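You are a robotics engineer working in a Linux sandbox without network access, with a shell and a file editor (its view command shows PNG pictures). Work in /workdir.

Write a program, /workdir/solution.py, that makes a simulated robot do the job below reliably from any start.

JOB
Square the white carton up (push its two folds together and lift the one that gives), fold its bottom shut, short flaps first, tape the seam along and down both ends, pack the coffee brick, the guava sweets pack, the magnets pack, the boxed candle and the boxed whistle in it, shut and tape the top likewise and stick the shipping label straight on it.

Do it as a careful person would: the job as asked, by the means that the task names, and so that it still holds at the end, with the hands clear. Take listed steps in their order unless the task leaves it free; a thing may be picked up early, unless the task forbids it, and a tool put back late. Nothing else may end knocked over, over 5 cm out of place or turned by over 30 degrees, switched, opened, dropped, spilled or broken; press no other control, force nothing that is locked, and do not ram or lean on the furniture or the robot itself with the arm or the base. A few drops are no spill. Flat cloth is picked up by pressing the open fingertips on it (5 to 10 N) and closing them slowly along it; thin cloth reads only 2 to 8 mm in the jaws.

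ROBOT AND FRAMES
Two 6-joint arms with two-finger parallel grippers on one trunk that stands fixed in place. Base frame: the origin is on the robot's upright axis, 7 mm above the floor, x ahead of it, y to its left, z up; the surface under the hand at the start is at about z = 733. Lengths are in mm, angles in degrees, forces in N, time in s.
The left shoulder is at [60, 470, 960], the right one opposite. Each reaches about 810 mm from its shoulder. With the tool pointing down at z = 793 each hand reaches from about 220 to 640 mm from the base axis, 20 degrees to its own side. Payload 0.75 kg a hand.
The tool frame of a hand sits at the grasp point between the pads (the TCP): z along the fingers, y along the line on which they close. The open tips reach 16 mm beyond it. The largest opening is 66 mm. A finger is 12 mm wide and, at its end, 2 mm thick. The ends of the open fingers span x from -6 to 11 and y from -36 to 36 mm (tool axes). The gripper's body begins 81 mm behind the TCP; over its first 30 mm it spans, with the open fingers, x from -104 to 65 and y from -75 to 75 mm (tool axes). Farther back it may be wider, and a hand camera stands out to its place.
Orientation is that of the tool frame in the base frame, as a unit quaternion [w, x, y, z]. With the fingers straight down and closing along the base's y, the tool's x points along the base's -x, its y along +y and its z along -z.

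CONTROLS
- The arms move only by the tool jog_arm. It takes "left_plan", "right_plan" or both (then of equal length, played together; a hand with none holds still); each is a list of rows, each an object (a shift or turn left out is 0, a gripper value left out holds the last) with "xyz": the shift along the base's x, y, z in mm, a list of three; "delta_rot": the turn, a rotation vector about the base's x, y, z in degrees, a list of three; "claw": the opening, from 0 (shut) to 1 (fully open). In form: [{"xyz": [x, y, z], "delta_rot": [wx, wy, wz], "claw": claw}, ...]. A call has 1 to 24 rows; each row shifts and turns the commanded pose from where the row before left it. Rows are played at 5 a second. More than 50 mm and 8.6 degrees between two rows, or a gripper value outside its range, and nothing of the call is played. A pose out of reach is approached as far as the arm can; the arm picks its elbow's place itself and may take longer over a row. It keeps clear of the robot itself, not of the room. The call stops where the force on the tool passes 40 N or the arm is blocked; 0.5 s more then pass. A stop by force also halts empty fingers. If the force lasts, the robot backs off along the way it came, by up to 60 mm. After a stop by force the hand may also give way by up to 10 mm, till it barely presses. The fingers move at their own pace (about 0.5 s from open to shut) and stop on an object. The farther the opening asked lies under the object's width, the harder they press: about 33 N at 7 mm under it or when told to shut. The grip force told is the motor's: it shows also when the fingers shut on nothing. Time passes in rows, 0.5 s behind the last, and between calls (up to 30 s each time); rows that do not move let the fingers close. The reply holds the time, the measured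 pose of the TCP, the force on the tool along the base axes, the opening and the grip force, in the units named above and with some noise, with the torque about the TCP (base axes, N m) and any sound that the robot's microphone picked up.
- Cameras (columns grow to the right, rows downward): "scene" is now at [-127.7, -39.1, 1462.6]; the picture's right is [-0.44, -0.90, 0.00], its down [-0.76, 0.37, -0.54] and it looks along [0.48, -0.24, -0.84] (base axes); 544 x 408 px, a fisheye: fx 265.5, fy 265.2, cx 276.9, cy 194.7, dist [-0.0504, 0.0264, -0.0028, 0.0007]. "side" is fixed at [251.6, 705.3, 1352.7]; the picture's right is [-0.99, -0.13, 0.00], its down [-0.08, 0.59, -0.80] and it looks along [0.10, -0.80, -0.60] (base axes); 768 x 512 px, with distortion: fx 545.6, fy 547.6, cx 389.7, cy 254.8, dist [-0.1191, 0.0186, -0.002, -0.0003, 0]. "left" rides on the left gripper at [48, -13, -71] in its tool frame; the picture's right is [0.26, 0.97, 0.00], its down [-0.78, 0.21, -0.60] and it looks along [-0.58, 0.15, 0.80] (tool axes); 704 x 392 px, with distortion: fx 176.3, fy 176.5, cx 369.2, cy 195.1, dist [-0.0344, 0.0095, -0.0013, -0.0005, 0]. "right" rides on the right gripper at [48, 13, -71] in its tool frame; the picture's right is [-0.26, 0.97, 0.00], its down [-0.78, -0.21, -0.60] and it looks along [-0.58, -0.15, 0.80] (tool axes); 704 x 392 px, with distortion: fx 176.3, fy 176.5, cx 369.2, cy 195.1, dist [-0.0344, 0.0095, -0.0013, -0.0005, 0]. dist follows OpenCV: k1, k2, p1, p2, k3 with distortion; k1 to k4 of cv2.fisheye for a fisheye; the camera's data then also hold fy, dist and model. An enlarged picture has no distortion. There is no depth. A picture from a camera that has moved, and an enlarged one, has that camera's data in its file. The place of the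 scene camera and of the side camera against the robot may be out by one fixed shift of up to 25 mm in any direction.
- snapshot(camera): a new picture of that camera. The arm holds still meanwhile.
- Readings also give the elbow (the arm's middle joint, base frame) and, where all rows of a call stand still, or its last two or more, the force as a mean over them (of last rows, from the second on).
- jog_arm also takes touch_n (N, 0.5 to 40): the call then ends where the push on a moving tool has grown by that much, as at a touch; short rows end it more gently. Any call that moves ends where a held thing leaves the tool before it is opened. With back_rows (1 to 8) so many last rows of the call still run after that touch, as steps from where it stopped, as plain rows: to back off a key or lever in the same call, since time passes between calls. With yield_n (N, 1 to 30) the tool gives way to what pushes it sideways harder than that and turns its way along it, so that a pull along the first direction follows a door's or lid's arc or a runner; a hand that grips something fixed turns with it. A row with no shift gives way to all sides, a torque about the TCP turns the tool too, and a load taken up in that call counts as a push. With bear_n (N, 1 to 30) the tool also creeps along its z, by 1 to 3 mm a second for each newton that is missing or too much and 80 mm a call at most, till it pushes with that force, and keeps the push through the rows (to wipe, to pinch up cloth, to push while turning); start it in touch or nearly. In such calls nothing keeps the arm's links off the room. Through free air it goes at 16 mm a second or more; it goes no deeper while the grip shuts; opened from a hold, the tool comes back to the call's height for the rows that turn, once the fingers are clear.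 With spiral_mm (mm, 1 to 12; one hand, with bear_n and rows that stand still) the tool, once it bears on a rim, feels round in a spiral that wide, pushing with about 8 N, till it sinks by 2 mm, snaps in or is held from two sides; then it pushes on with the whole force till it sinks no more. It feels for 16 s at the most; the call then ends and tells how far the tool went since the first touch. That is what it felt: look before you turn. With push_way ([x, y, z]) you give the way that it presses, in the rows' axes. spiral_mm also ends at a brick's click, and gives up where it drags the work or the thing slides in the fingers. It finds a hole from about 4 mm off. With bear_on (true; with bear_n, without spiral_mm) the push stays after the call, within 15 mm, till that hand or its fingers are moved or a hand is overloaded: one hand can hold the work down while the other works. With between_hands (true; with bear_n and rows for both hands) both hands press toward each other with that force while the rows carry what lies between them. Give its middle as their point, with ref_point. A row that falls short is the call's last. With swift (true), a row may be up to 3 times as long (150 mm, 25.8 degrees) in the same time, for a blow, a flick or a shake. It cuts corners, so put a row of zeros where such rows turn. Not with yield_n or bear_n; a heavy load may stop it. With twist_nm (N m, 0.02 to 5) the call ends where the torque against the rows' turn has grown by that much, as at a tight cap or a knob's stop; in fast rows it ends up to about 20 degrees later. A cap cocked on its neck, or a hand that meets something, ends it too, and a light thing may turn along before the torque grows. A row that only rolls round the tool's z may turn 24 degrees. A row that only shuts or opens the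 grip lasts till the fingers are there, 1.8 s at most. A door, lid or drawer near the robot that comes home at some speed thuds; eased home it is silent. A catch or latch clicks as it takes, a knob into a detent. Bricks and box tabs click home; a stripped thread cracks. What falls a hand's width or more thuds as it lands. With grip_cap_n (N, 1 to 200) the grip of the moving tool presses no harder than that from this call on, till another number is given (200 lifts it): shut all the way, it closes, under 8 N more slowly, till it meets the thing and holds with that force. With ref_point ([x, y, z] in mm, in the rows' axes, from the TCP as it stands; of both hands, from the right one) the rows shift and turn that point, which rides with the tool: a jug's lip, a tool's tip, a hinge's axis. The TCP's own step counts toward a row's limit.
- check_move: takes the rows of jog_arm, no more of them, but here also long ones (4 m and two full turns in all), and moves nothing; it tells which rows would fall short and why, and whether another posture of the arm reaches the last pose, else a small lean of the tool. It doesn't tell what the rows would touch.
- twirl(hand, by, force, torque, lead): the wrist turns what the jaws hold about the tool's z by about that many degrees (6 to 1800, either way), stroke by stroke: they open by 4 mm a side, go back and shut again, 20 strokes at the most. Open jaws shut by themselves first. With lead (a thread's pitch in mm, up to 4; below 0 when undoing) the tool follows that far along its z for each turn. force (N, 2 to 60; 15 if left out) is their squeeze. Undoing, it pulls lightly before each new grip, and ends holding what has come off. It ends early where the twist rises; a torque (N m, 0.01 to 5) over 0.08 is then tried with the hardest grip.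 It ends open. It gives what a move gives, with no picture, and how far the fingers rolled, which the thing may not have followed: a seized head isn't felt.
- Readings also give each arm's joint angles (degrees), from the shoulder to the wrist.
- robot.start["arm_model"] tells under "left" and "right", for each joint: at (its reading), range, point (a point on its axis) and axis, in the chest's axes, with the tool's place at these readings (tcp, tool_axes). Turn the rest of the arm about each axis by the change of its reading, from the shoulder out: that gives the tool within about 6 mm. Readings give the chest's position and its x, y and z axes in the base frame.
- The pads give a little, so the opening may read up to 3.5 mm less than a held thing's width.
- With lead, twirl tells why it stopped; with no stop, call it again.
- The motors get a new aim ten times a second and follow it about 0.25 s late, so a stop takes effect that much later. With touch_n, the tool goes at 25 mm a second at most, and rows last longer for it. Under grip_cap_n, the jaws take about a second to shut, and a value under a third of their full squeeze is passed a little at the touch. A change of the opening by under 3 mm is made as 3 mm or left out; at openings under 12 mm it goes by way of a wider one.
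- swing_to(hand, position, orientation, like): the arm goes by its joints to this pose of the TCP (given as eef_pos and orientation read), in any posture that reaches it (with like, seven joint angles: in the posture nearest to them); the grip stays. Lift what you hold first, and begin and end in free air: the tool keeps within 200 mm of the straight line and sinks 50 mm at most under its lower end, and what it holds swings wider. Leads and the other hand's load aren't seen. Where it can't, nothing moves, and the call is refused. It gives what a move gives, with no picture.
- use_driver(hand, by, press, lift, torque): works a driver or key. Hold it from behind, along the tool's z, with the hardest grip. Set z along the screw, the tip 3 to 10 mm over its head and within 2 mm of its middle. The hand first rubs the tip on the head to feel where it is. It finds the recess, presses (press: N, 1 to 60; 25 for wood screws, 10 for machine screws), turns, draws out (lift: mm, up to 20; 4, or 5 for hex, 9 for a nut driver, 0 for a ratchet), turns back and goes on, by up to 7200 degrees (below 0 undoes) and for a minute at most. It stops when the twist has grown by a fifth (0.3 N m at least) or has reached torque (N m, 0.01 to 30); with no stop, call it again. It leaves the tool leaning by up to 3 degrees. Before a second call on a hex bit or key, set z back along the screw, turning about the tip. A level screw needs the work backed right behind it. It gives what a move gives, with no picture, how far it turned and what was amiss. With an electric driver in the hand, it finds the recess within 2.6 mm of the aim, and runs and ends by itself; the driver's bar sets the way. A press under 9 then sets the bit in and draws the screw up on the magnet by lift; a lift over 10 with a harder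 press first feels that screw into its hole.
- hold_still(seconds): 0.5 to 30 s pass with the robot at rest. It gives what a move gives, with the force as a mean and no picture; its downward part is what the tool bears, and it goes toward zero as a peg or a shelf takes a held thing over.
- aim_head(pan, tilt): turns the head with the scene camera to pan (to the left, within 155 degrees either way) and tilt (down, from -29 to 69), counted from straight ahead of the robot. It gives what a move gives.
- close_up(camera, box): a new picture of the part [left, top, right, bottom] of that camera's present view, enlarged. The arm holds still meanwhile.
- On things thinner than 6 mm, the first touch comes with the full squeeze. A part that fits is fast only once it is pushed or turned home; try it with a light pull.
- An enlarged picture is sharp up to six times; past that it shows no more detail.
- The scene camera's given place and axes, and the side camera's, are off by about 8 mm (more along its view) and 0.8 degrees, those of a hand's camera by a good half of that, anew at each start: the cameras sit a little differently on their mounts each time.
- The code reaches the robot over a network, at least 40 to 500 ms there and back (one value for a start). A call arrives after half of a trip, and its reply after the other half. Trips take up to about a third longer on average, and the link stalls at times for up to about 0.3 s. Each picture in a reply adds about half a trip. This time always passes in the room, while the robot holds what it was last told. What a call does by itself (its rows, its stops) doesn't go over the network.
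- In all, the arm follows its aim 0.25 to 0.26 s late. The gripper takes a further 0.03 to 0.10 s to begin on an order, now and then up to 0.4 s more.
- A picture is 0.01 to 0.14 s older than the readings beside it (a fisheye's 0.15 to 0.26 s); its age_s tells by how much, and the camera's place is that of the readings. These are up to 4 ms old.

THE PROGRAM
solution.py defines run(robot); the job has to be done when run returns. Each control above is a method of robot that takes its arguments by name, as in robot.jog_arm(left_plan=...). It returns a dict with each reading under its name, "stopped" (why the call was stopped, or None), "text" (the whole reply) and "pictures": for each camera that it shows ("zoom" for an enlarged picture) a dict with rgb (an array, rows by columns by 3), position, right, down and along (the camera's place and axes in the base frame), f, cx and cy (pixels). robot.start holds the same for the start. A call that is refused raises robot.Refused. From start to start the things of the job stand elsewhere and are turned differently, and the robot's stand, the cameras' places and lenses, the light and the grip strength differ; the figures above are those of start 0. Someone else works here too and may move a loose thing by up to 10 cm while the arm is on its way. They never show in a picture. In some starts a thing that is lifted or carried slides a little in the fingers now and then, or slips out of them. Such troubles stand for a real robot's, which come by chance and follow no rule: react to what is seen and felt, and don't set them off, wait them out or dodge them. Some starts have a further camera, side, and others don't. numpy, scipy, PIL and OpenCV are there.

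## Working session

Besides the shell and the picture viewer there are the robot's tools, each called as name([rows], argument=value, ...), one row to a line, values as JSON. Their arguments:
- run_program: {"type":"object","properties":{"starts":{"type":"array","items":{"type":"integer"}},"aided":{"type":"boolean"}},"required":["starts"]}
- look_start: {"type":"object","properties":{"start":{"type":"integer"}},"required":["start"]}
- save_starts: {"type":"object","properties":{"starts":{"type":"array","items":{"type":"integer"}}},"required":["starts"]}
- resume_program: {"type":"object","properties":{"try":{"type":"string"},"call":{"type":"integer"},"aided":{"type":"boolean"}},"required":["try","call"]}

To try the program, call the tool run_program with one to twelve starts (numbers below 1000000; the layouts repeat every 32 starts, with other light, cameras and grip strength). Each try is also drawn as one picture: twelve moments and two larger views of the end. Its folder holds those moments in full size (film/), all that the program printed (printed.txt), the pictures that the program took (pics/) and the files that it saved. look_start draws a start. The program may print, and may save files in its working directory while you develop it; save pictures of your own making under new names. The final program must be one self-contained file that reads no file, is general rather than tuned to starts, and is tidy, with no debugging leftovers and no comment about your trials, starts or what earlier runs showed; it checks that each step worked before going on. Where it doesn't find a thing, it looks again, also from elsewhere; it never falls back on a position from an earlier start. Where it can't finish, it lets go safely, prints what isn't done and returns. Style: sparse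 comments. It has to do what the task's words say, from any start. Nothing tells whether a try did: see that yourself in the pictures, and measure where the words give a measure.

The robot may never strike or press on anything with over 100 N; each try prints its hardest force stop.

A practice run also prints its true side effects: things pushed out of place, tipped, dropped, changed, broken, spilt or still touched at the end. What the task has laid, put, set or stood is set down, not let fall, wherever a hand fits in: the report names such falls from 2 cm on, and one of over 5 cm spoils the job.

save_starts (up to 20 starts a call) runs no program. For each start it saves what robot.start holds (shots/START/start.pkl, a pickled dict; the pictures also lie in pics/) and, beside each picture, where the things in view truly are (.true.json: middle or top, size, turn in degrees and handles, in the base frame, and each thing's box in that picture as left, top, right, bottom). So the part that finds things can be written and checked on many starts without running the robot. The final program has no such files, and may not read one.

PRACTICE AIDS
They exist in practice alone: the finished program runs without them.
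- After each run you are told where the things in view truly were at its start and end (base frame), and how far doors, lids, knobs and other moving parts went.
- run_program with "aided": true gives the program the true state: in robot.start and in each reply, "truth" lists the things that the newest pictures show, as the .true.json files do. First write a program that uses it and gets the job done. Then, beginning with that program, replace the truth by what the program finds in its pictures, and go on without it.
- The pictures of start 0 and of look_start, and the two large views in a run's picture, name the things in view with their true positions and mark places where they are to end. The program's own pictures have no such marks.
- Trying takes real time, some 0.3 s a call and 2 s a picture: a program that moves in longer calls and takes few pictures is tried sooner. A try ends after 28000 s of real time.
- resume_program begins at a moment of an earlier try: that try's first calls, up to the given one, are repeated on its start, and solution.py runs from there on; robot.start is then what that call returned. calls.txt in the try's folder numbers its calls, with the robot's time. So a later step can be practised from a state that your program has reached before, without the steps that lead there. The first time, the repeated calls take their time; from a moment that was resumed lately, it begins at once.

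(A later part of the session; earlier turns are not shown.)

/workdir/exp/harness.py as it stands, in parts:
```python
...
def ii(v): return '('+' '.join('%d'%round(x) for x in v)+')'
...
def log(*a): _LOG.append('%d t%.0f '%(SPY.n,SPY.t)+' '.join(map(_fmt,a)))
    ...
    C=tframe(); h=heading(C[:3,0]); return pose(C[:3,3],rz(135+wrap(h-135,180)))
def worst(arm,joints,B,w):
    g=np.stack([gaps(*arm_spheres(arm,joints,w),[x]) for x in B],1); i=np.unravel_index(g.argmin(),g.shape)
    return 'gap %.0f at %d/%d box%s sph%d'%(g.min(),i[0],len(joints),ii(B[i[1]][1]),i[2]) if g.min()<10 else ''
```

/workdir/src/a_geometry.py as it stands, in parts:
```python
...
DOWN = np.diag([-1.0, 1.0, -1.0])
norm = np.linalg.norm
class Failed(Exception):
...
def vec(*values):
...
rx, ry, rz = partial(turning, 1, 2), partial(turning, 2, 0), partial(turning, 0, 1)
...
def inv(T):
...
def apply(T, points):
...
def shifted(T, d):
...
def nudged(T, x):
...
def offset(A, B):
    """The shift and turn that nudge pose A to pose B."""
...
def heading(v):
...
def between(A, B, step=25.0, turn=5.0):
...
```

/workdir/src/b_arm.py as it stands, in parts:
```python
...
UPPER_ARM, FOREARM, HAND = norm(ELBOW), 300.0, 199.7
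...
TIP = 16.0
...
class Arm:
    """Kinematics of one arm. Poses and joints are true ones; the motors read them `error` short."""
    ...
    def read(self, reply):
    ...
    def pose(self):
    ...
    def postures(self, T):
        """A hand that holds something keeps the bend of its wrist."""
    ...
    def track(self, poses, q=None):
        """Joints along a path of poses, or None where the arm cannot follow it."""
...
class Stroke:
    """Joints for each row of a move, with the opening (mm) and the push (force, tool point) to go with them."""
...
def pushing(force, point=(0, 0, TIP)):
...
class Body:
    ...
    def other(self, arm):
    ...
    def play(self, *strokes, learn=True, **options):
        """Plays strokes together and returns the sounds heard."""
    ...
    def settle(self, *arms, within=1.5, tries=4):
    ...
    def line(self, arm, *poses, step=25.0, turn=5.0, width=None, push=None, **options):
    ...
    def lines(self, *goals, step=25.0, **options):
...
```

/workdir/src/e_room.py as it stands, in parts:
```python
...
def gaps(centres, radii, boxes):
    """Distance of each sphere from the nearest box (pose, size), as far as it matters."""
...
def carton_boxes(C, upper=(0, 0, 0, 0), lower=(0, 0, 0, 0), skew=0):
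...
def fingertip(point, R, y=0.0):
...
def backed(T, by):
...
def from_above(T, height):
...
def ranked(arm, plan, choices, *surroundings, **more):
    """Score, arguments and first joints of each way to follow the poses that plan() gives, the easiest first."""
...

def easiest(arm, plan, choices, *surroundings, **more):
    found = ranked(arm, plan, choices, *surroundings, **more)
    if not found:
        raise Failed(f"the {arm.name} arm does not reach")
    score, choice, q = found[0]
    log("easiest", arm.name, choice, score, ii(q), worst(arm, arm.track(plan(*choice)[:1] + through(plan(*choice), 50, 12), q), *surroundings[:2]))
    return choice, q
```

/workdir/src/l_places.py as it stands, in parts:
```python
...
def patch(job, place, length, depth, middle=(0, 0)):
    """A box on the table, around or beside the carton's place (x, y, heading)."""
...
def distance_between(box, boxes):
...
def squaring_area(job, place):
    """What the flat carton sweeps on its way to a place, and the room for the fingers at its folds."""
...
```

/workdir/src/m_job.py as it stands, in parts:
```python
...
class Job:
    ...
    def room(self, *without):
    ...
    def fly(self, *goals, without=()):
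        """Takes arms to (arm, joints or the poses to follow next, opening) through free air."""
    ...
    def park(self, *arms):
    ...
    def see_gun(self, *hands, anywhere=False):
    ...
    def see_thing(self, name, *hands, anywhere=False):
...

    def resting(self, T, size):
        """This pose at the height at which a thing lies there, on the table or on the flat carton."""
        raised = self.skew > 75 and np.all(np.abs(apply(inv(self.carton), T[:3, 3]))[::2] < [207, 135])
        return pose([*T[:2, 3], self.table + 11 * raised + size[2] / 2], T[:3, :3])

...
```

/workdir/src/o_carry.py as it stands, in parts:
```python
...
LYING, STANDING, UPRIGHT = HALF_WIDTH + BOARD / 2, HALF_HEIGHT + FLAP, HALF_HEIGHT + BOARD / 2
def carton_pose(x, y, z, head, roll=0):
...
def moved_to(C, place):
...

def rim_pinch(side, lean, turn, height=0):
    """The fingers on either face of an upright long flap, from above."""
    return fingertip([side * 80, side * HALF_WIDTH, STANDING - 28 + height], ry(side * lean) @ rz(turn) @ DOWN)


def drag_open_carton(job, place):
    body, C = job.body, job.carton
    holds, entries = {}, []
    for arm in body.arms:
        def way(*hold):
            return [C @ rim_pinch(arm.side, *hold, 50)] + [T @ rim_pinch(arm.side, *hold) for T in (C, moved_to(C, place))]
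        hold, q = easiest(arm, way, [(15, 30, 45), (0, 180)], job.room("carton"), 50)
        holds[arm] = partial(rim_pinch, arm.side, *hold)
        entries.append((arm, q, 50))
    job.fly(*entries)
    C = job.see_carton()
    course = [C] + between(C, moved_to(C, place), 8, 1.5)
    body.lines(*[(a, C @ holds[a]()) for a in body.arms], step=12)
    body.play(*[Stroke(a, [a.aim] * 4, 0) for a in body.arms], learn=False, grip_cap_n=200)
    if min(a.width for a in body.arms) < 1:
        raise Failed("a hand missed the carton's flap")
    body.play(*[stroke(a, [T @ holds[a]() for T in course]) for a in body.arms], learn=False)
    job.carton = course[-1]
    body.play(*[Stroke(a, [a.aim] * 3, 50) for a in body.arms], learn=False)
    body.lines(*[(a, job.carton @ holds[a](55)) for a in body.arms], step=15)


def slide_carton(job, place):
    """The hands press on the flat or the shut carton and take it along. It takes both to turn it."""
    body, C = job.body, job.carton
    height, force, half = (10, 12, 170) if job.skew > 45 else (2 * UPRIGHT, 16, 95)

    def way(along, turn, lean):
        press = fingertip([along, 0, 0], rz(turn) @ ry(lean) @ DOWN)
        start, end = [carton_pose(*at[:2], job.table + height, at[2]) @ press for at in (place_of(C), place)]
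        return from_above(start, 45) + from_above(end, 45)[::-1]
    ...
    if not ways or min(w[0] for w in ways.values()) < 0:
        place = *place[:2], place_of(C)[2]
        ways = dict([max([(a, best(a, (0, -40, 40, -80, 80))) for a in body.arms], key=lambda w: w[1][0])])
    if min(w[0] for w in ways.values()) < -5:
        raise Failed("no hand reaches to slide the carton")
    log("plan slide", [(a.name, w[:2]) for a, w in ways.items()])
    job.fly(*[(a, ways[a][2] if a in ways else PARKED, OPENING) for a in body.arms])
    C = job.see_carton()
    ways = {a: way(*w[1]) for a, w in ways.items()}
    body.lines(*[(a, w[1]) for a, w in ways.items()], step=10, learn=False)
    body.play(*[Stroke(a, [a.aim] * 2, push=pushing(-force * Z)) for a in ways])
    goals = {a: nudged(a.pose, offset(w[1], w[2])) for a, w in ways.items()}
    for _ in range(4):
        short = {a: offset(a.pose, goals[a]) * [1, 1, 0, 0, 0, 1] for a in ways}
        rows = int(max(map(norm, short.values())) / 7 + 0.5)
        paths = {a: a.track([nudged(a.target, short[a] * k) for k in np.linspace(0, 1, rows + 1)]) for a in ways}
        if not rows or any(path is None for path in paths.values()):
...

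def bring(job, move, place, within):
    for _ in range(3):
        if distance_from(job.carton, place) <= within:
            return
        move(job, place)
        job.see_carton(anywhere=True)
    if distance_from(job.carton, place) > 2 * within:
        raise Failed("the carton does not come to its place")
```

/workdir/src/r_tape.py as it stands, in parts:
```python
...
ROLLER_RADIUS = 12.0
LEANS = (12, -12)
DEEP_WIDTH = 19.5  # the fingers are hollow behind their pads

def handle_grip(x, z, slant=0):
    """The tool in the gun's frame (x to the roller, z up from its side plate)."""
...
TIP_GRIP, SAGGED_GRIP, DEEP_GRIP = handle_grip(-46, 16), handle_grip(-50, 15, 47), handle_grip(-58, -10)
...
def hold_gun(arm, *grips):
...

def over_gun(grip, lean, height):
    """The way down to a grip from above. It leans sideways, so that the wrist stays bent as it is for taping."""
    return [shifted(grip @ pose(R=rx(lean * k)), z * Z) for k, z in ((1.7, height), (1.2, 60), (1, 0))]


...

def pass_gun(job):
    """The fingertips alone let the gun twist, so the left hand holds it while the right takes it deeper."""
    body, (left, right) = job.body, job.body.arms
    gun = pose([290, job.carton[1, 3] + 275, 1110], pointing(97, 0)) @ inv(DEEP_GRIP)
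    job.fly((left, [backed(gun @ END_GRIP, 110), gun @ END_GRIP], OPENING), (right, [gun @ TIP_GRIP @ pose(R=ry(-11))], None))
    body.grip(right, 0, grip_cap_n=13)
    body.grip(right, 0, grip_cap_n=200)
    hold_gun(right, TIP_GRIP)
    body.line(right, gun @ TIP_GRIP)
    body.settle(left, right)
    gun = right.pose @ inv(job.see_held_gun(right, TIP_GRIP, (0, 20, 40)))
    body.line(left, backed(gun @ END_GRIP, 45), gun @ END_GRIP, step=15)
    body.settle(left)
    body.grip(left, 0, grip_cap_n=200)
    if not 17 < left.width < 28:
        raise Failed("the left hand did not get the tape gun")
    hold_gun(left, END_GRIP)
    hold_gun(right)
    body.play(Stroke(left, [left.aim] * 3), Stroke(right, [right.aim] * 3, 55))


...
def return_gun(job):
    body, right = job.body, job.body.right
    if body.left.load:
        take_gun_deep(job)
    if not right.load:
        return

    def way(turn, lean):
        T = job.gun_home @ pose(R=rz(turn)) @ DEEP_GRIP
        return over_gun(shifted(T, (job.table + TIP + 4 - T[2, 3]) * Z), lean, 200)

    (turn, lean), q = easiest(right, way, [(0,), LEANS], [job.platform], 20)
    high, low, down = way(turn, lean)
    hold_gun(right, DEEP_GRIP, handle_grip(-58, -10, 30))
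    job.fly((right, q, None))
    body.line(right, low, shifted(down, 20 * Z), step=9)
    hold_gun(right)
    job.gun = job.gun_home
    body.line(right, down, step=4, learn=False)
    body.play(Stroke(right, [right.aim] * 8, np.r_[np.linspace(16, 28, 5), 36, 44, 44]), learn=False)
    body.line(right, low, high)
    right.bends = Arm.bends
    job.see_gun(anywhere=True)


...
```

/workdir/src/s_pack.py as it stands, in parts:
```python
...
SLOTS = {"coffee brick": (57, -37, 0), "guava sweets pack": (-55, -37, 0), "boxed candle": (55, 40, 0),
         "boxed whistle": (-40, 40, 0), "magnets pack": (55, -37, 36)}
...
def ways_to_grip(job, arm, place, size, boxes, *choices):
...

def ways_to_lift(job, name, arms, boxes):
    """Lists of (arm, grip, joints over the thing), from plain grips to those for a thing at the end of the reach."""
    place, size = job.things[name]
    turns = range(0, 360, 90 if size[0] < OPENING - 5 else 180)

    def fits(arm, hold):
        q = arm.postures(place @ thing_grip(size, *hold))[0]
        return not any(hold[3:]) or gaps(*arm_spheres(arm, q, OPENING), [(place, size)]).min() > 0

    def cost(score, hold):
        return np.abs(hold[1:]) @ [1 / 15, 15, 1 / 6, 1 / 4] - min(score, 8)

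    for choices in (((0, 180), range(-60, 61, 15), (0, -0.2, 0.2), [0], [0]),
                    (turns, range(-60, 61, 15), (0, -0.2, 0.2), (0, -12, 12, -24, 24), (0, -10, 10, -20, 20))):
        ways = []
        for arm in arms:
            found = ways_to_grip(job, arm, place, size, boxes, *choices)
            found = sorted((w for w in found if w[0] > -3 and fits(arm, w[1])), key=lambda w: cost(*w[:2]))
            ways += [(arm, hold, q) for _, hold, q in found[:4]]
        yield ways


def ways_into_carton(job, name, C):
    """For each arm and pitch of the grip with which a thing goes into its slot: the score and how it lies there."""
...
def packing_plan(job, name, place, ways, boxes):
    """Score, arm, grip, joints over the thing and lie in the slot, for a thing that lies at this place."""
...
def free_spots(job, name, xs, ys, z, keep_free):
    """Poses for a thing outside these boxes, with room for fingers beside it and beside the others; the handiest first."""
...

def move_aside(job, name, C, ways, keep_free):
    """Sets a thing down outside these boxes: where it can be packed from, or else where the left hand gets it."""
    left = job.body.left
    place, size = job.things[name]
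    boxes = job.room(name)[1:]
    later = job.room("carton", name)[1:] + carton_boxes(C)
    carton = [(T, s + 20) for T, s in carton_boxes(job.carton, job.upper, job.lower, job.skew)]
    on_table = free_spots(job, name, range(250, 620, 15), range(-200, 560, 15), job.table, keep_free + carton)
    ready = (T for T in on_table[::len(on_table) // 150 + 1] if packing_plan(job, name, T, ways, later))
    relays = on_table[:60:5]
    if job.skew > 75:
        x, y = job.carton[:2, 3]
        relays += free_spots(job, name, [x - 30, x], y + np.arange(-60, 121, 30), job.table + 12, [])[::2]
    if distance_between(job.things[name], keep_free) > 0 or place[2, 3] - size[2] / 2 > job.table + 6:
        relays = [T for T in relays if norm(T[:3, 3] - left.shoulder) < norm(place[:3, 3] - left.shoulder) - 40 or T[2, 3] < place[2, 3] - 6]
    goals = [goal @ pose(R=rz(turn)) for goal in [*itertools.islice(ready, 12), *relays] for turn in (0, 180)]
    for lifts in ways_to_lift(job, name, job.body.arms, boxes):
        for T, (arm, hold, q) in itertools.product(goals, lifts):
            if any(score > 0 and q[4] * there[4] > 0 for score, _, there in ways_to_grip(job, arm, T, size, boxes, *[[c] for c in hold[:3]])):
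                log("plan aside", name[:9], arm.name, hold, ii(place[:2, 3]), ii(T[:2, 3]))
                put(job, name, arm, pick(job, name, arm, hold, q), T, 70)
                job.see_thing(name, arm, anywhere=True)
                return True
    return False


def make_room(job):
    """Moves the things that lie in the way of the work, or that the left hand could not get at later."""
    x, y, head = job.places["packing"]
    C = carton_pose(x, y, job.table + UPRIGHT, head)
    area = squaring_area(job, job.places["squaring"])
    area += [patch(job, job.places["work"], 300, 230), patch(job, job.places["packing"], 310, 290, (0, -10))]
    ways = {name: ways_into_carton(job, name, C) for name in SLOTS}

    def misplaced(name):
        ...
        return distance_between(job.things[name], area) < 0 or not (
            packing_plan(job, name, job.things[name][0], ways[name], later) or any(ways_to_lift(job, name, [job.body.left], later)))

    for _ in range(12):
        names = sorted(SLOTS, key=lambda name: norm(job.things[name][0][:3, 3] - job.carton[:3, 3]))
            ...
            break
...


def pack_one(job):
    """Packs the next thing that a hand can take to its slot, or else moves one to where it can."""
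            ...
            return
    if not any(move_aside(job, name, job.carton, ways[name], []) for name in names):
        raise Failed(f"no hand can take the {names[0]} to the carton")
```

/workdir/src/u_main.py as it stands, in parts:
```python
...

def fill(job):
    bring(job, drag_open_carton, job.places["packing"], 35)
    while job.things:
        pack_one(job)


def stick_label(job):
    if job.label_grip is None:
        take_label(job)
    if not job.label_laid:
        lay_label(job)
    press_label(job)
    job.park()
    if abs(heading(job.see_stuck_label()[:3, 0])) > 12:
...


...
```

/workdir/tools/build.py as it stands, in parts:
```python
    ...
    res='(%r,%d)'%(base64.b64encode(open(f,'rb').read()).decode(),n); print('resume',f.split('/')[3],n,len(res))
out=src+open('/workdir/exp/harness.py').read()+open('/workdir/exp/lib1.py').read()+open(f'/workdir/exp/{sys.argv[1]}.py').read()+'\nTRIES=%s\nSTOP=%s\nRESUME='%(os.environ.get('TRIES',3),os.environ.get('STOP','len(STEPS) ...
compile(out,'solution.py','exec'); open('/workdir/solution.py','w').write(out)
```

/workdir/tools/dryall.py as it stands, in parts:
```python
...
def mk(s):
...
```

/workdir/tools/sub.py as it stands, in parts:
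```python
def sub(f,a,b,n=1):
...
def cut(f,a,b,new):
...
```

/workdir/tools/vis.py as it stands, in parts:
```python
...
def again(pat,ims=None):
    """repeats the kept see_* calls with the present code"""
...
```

```bash
cd /workdir && python3 - <<'E'
exec(open('tools/sub.py').read())
# gun under the platform
cut('src/r_tape.py','def over_gun','def pass_gun','''def over_gun(job, grip, lean, height):
    """The way down to a grip, leaning so that the wrist stays bent as for taping. The handle may lie under the platform."""
    ahead = max(0, 135 - gaps(grip[:3, 3] * [1, 1, 0] + job.platform[0][2, 3] * Z - 100 * X, -100, [job.platform])) * X
    return [shifted(grip @ pose(R=rx(lean * k)), ahead + z * Z) for k, z in ((1.7, height), (1.2, 60), (1, 0))] + [grip @ pose(R=rx(lean))]


def pick_gun(job):
    body, right = job.body, job.body.right
    left_at = job.gun
    grip = job.see_gun(anywhere=True) @ TIP_GRIP
    job.gun_home = job.gun @ inv(left_at) @ job.gun_home
    right.bends = (-1,)
    (lean,), q = easiest(right, lambda lean: over_gun(job, grip, lean, 230), [LEANS], [job.platform], 50)
    high, low, clear, grip = over_gun(job, grip, lean, 230)
    job.fly((right, right.track(between(high, grip @ inv(clear) @ low), q)[-1], 50))
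    body.line(right, grip, step=12)
    body.settle(right)
    body.grip(right, 0, grip_cap_n=200)
    if not 17 < right.width < 28:
        raise Failed("the tape gun's handle is not in the fingers")
    hold_gun(right, SAGGED_GRIP)
    body.line(right, clear, low, high, step=12)


''')
sub('src/r_tape.py','''    ahead = max(0, 135 - gaps(grip[:3, 3] * [1, 1, 0] + job.platform[0][2, 3] * Z - 100 * X, -100, [job.platform])) * X
''','''    edge = apply(job.platform[0], job.platform[1] / 2)
    ahead = max(0, edge[0] + 135 - grip[0, 3]) * X
''')
cut('src/r_tape.py','''
    def way(turn, lean):''','''    right.bends = Arm.bends
    job.see_gun''','''    grip = job.gun_home @ DEEP_GRIP
    way = partial(over_gun, job, shifted(grip, (job.table + TIP + 4 - grip[2, 3]) * Z), height=200)
    (lean,), q = easiest(right, way, [LEANS], [job.platform], 20)
    high, low, clear, down = way(lean)
    hold_gun(right, DEEP_GRIP, handle_grip(-58, -10, 30) if right.width < DEEP_WIDTH else SAGGED_GRIP)
    job.fly((right, q, None))
    body.line(right, low, shifted(clear, 20 * Z), step=9)
    hold_gun(right)
    job.gun = job.gun_home
    body.line(right, clear, down, step=4, learn=False)
    body.play(Stroke(right, [right.aim] * 8, np.r_[np.linspace(16, 28, 5), 36, 44, 44]), learn=False)
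    body.line(right, down @ inv(clear) @ low, high)
''')
# rim pinch
sub('src/o_carry.py','def rim_pinch(side, lean, turn, height=0):','def rim_pinch(side, along, lean, turn, height=0):')
sub('src/o_carry.py','[side * 80, side','[side * along, side')
sub('src/o_carry.py','[(15, 30, 45), (0, 180)]','[(80, 100), (15, 30, 45, 58), (0, 180)]')
# press and slide
cut('src/o_carry.py','''    ways = {a: way(*w[1]) for a, w in ways.items()}''','def bring','''    press_and_slide(body, {a: way(*w[1]) for a, w in ways.items()}, force)
    job.carton = moved_to(C, place)


''')
sub('src/o_carry.py','def slide_carton(','''def press_and_slide(body, ways, force):
    """Each arm's way leads down onto a thing, along the table and up again."""
    body.lines(*[(a, w[1]) for a, w in ways.items()], step=10, learn=False)
    body.play(*[Stroke(a, [a.aim] * 2, push=pushing(-force * Z)) for a in ways])
    goals = {a: nudged(a.pose, offset(w[1], w[2])) for a, w in ways.items()}
    for _ in range(4):
        short = {a: offset(a.pose, goals[a]) * [1, 1, 0, 0, 0, 1] for a in ways}
        rows = int(max(map(norm, short.values())) / 7 + 0.5)
        paths = {a: a.track([nudged(a.target, short[a] * k) for k in np.linspace(0, 1, rows + 1)]) for a in ways}
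        if not rows or any(path is None for path in paths.values()):
            break
        body.play(*[Stroke(a, paths[a], push=pushing(-force * Z)) for a in ways])
    body.lines(*[(a, w[3]) for a, w in ways.items()])


def slide_carton(''')
cut('src/s_pack.py','def move_aside','    for lifts in ways_to_lift(job, name, job.body.arms','''def drag_thing(job, name):
    """Slides a thing that the fingers cannot get around to where they can."""
    place, size = job.things[name]
    boxes = job.room(name)[1:]

    def way(by, turn, pitch, lean):
        press = fingertip(apply(place, size * Z / 2), rz(heading(by) + turn) @ rx(lean) @ ry(pitch) @ DOWN)
        return from_above(press, 45) + from_above(shifted(press, by), 45)[::-1]

    shifts = [rz(head) @ X * length for length in (50, 80) for head in range(0, 360, 30)]
    for by in sorted(shifts, key=lambda by: norm(place[:2, 3] + by[:2] - [380, place[1, 3]])):
        if min(distance_between((shifted(place, by * k), size), boxes) for k in (0.5, 1)) > 5:
            for arm in job.body.arms:
                ways = ranked(arm, way, [[by], (0, 180), (0, -10, 10), (0, -5, 5)], boxes, 30)
                if ways and ways[0][0] > -3 and any(ways_to_lift(job, (shifted(place, by), size), [arm], boxes)):
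                    log("plan drag", name[:9], arm.name, ways[0][:2])
                    job.park(job.body.other(arm))
                    job.fly((arm, ways[0][2], 30))
                    place, size = job.see_thing(name, arm)
                    job.body.settle(arm)
                    press_and_slide(job.body, {arm: way(*ways[0][1])}, 6)
                    job.things[name] = shifted(place, by), size
                    job.see_thing(name, arm, anywhere=True)
                    return True
    return False


def move_aside(job, name, C, ways, keep_free):
    """Sets a thing down outside these boxes: where it can be packed from, or else where the left hand gets it."""
    place, size = job.things[name]
    boxes = job.room(name)[1:]
    if not any(ways_to_lift(job, (place, size), job.body.arms, boxes)):
        return drag_thing(job, name)

    def nearer(T):
        return np.diff(norm([T[:3, 3], place[:3, 3]] - job.body.left.shoulder, axis=1)) > 40

    later = job.room("carton", name)[1:] + carton_boxes(C)
    carton = [(T, s + 20) for T, s in carton_boxes(job.carton, job.upper, job.lower, job.skew)]
    on_table = free_spots(job, name, range(250, 620, 15), range(-200, 560, 15), job.table, keep_free + carton)
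    ready = (T for T in on_table[::len(on_table) // 150 + 1] if packing_plan(job, name, T, ways, later))
    handy = [T for T in on_table[:60:5] if nearer(T) or distance_between((place, size), keep_free + carton) < 0]
    between_hands = partial(free_spots, job, name, range(250, 400, 30), range(-75, 91, 30))
    relays = between_hands(job.table, carton)
    if job.skew > 75:
        relays += [T for T in between_hands(job.table + 12, []) if job.on_flat_carton(T, 45)]
    spots = [*itertools.islice(ready, 12), *handy, *filter(nearer, relays[::len(relays) // 25 + 1])]
    goals = [T @ pose(R=rz(turn)) for T in spots for turn in (0, 180)]
''')
sub('src/s_pack.py','ways_to_lift(job, name, job.body.arms','ways_to_lift(job, (place, size), job.body.arms')
sub('src/s_pack.py','ways_to_lift(job, name, [job.body.left]','ways_to_lift(job, job.things[name], [job.body.left]')
sub('src/s_pack.py','''def ways_to_lift(job, name, arms, boxes):''','''def ways_to_lift(job, thing, arms, boxes):''')
sub('src/s_pack.py','''reach."""
    place, size = job.things[name]''','''reach."""
    place, size = thing''')
sub('src/s_pack.py','''            return
    if not any(move_aside(job, name, job.carton, ways[name], []) for name in names):
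        raise Failed(f"no hand can take the {names[0]} to the carton")''','''            return True
    return any(move_aside(job, name, job.carton, ways[name], []) for name in names)''')
sub('src/m_job.py','''    def resting(self, T, size):
        """This pose at the height at which a thing lies there, on the table or on the flat carton."""
        raised = self.skew > 75 and np.all(np.abs(apply(inv(self.carton), T[:3, 3]))[::2] < [207, 135])
        return pose([*T[:2, 3], self.table + 11 * raised + size[2] / 2], T[:3, :3])''','''    def on_flat_carton(self, T, margin=0):
        return self.skew > 75 and np.all(np.abs(apply(inv(self.carton), T[:3, 3]))[::2] + margin < [207, 135])

    def resting(self, T, size):
        return pose([*T[:2, 3], self.table + 11 * self.on_flat_carton(T) + size[2] / 2], T[:3, :3])''')
cut('src/u_main.py','def fill','def stick_label','''def fill(job):
    """What only the right hand reaches is packed with the carton on that side."""
    for place in "packing", "work", "packing":
        bring(job, drag_open_carton, job.places[place], 35)
        for _ in range(15):
            if not job.things:
                return
            if not pack_one(job):
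                break
    raise Failed(f"no hand can take the {next(iter(job.things))} to the carton")


''')
E
python3 tools/dryall.py
```

```text
0: 463c room+3 pack+1
1: 300c room+1 pack+2 FAIL fold2: Failed('the left arm does not reach') shut_flaps:17>bring:157>drag_open_carton:108
2: 487c room+5 tape1-32 tape2-32
3: 424c room+2
4: 407c
5: 422c pack+1
6: 471c room+5
7: 472c room+2 pack+2
8: 502c room+6 pack+1
9: 477c room+5
10: 465c room+4
11: 479c room+5
12: 162c room+5 stand-5 FAIL tape1: TypeError("'NoneType' object is not subscriptable") tape_seam:28>pick_gun:42
13: 454c room+2 tape1-15 pack+1 tape2-15
14: 458c room+3 pack+1
15: 450c room+3
16: 472c room+4 pack+1
17: 429c room+1 pack+1
18: 450c room+2 pack+1
19: 414c
20: 411c
21: 417c pack+1
22: 446c room+2 pack+1
23: 264c room+1 FAIL pack: Failed('no hand can take the guava sweets pack to the carton') fill:50 ['guava sweets pack']
24: 473c room+4 pack+1
25: 420c pack+1
26: 425c room+1
27: 439c room+2 pack+1
28: 608c room+12 pack+2 ['magnets pack']
29: 410c
30: 449c room+2 pack+1
31: 453c room+3
```

```bash
cd /workdir && python3 tools/dryall.py 2 28 -v | grep -E "plan aside|plan drag|easiest.* -[0-9]+\.[0-9]+ \(" | cut -c1-150 | tail -16; cat > /tmp/t.py <<'E'
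exec(open('/workdir/tools/dryall.py').read().split("def one")[0])
job=mk(1); L,R=job.body.arms
for pl in(job.places['work'],(365,-140,108),(385,-170,104)):
  C=carton_pose(*pl[:2],job.table+UPRIGHT,pl[2]); print(pl,job.table,[(a,l,round(norm(backed(C@rim_pinch(1,a,l,0),HAND)[:3,3]-L.shoulder)),[ii(q) for q in L.postures(C@rim_pinch(1,a,l,0))]) for a in(100,) for l in(30,45,58)])
job=mk(12); L,R=job.body.arms; print(job.gun[:3,3],heading(job.gun[:3,0]))
for lean in(12,-12):
  print([[ii(q) for q in R.postures(T)] for T in over_gun(job,job.gun@TIP_GRIP,lean,230)])
job=mk(23); L,R=job.body.arms; place,size=job.things['guava sweets pack']; boxes=job.room('guava sweets pack')[1:]
print(place[:3,3],distance_between((place,size),boxes),norm(place[:2,3]-L.shoulder[:2]),[w[:2] for w in ways_to_grip(job,L,place,size,boxes,(0,180),range(-60,61,15),(0,-.2,.2),(0,-12,12,-24,24),(0,-10,10,-20,20))[:5]])
E
python3 /tmp/t.py
```

```text
223 t0 easiest right (-12,) -31.70 (-13 -14 128 158 -63 -6) gap -26 at 7/8 box(500 1400 60) sph45
440 t0 easiest right (-12,) -31.65 (-13 -14 128 158 -63 -6) gap -26 at 7/8 box(500 1400 60) sph45
1 t0 plan aside coffee br left (0, 0, 0, 0, 0) (367 105) (430 325)
14 t0 plan aside guava swe left (0, 0, 0, 0, 0) (454 84) (550 295)
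27 t0 plan aside boxed whi right (0, -15, 0, 0, 0) (597 -248) (370 75)
42 t0 plan aside boxed whi left (180, 15, 0, 0, 0) (370 75) (580 190)
58 t0 plan aside magnets p right (180, -45, 0.2, -12, 0) (539 53) (610 -110)
74 t0 plan aside magnets p right (180, -30, 0, 0, 0) (610 -110) (370 75)
87 t0 plan aside magnets p right (180, -30, 0, 0, 0) (370 75) (580 -170)
101 t0 plan aside magnets p right (180, -30, 0, 0, 0) (580 -170) (370 75)
115 t0 plan aside magnets p right (180, -30, 0, 0, 0) (370 75) (580 -170)
129 t0 plan aside magnets p right (180, -30, 0, 0, 0) (580 -170) (370 75)
143 t0 plan aside magnets p right (180, -30, 0, 0, 0) (370 75) (580 -170)
157 t0 plan aside magnets p right (180, -30, 0, 0, 0) (580 -170) (370 75)
394 t0 plan aside boxed can left (0, -30, 0.2, -24, -20) (653 119) (430 295)
423 t0 plan aside magnets p left (0, -15, 0.2, -24, -10) (370 75) (415 340)
(345, -170, 103.71428571428571) 743.0 [(100, 30, 497, []), (100, 45, 446, ['(71 24 96 14 15 163)', '(71 24 96 -166 -15 -17)']), (100, 58, 410, ['(71 24 106 150 9 27)', '(71 24 106 -30 -9 -153)'])]
(365, -140, 108) 743.0 [(100, 30, 482, []), (100, 45, 430, []), (100, 58, 394, ['(70 22 110 170 10 9)', '(70 22 110 -10 -10 -171)'])]
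(385, -170, 104) 743.0 [(100, 30, 511, ['(67 32 76 6 42 168)']), (100, 45, 461, ['(67 27 92 23 18 152)', '(67 27 92 -157 -18 -28)']), (100, 58, 425, ['(66 26 102 125 10 49)', '(66 26 102 -55 -10 -131)'])]
[ 298.75 -617.89  742.05] 13.681231017242851
[['(-42 3 102 11 93 123)', '(-42 3 102 -169 -93 -57)'], ['(-40 16 120 10 56 120)', '(-40 16 120 -170 -56 -60)'], ['(-39 24 122 10 44 119)', '(-39 24 122 -170 -44 -61)'], ['(-47 19 132 9 39 112)', '(-47 19 132 -171 -39 -68)']]
[['(-24 -16 122 -18 62 149)', '(-24 -16 122 162 -62 -31)'], ['(-28 6 136 -21 31 156)', '(-28 6 136 159 -31 -24)'], ['(-29 17 136 -26 20 162)', '(-29 17 136 154 -20 -18)'], ['(-36 12 147 -34 14 162)', '(-36 12 147 146 -14 -18)']]
[661. 194. 747.] 29.384919029233348 661.3448419697548 [(np.float64(9.1944967485646), (180, -30, -0.2, -24, -20)), (np.float64(9.192112830571237), (0, 30, -0.2, -24, 20)), (np.float64(8.948955452792681), (0, 30, 0, -24, 20)), (np.float64(8.939726204573754), (180, -30, 0, -24, -20)), (np.float64(8.811074767472402), (180, 30, 0.2, 24, -20))]
```

```bash
cd /workdir && python3 - <<'E'
exec(open('tools/sub.py').read())
sub('src/s_pack.py','(0, -10, 10, -20, 20)','(0, -9, 9, -17, 17, -22, 22)')
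sub('src/o_carry.py','''return [C @ rim_pinch(arm.side, *hold, 50)] + [T @ rim_pinch(arm.side, *hold) for T in (C, moved_to(C, place))]''',
'''pinch = rim_pinch(arm.side, *hold)
            return from_above(C @ pinch, 50) + from_above(moved_to(C, place) @ pinch, 55)[::-1]''')
sub('src/r_tape.py','LEANS = (12, -12)\n','')
cut('src/r_tape.py','def over_gun','def pass_gun','''def way_to_handle(job, grip, height):
    """Joints high over a grip, and the poses from there down: ahead of the platform, as the gun needs it, and straight."""
    edge = apply(job.platform[0], job.platform[1] / 2)
    ahead = max(0, edge[0] + 135 - grip[0, 3])

    def way(lean):
        stations = (1.7, ahead, height), (1.2, ahead, 60), (1, ahead, 0), (1, 0, 0), (1.2, 0, 60)
        return [shifted(grip @ pose(R=rx(lean * k)), vec(x, 0, z)) for k, x, z in stations]

    (lean,), q = easiest(job.body.right, way, [(12, -12, 18, -18)], [], 50, enough=4)
    return q, *way(lean)


def pick_gun(job):
    body, right = job.body, job.body.right
    left_at = job.gun
    job.gun_home = job.see_gun(anywhere=True) @ inv(left_at) @ job.gun_home
    right.bends = (-1,)
    _, high, low, clear, grip, over = way_to_handle(job, job.gun @ TIP_GRIP, 230)
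    job.fly((right, [over, grip], 50))
    body.line(right, grip, step=12)
    body.settle(right)
    body.grip(right, 0, grip_cap_n=200)
    if not 17 < right.width < 28:
        raise Failed("the tape gun's handle is not in the fingers")
    hold_gun(right, SAGGED_GRIP)
    body.line(right, clear, low, high, step=12)


''')
cut('src/r_tape.py','    way = partial(over_gun','    hold_gun(right, DEEP_GRIP, h','''    q, high, low, clear, down, over = way_to_handle(job, shifted(grip, (job.table + TIP + 4 - grip[2, 3]) * Z), 200)
''')
sub('src/r_tape.py','down @ inv(clear) @ low, high','over, high')
cut('src/e_room.py','def easiest(','    log("easiest"','''def easiest(arm, plan, choices, *surroundings, enough=np.inf):
    """Of ways that are easy enough, the one with the smallest arguments is taken."""
    found = ranked(arm, plan, choices, *surroundings)
    if not found:
        raise Failed(f"the {arm.name} arm does not reach")
    score, choice, q = max(found, key=lambda way: (min(way[0], enough), -norm(way[1])))
''')
cut('src/s_pack.py','''    x, y, head = job.places["packing"]
    C = carton_pose(x''','''    for _ in range(12)''','''    C, W = [carton_pose(x, y, job.table + UPRIGHT, head) for x, y, head in (job.places["packing"], job.places["work"])]
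    area = squaring_area(job, job.places["squaring"])
    area += [patch(job, job.places["work"], 300, 230), patch(job, job.places["packing"], 310, 290, (0, -10))]
    ways = {name: ways_into_carton(job, name, C) for name in SLOTS}

    def misplaced(name):
        thing, others = job.things[name], job.room("carton", name)[1:]
        return distance_between(thing, area) < 0 or not (
            any(ways_to_lift(job, thing, [job.body.left], others + carton_boxes(C)))
            or packing_plan(job, name, thing[0], ways_into_carton(job, name, W), others + carton_boxes(W)))

''')
sub('src/s_pack.py','or that the left hand could not get at later','or that could not be got at later')
sub('exp/harness.py','''def worst(arm,joints,B,w):
''','''def worst(arm,joints,B,w):
    if not B: return ''
''')
E
python3 tools/dryall.py
```

```text
0: 462c room+3 pack+1
1: 452c room+1 pack+2
2: 488c room+5
3: 424c room+2
4: 407c
5: 422c pack+1
6: 473c room+5
7: 472c room+2 pack+2
8: 502c room+6 pack+1
9: 477c room+5
10: 465c room+4
11: 479c room+5
12: 498c room+5 stand-5 pack+1
13: 453c room+2 pack+1
14: 458c room+3 pack+1
15: 450c room+3
16: 472c room+4 pack+1
17: 429c room+1 pack+1
18: 450c room+2 pack+1
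19: 414c
20: 411c
21: 417c pack+1
22: 446c room+2 pack+1
23: 264c room+1 FAIL pack: Failed('no hand can take the guava sweets pack to the carton') fill:50 ['guava sweets pack']
24: 473c room+4 pack+1
25: 420c pack+1
26: 425c room+1
27: 439c room+2 pack+1
28: 528c room+5 room 16s pack+3 pack 29s
29: 410c
30: 449c room+2 pack+1
31: 453c room+3
```

```bash
cd /workdir && TRIES=4 python3 tools/build.py full
```

```text
(no output)
```

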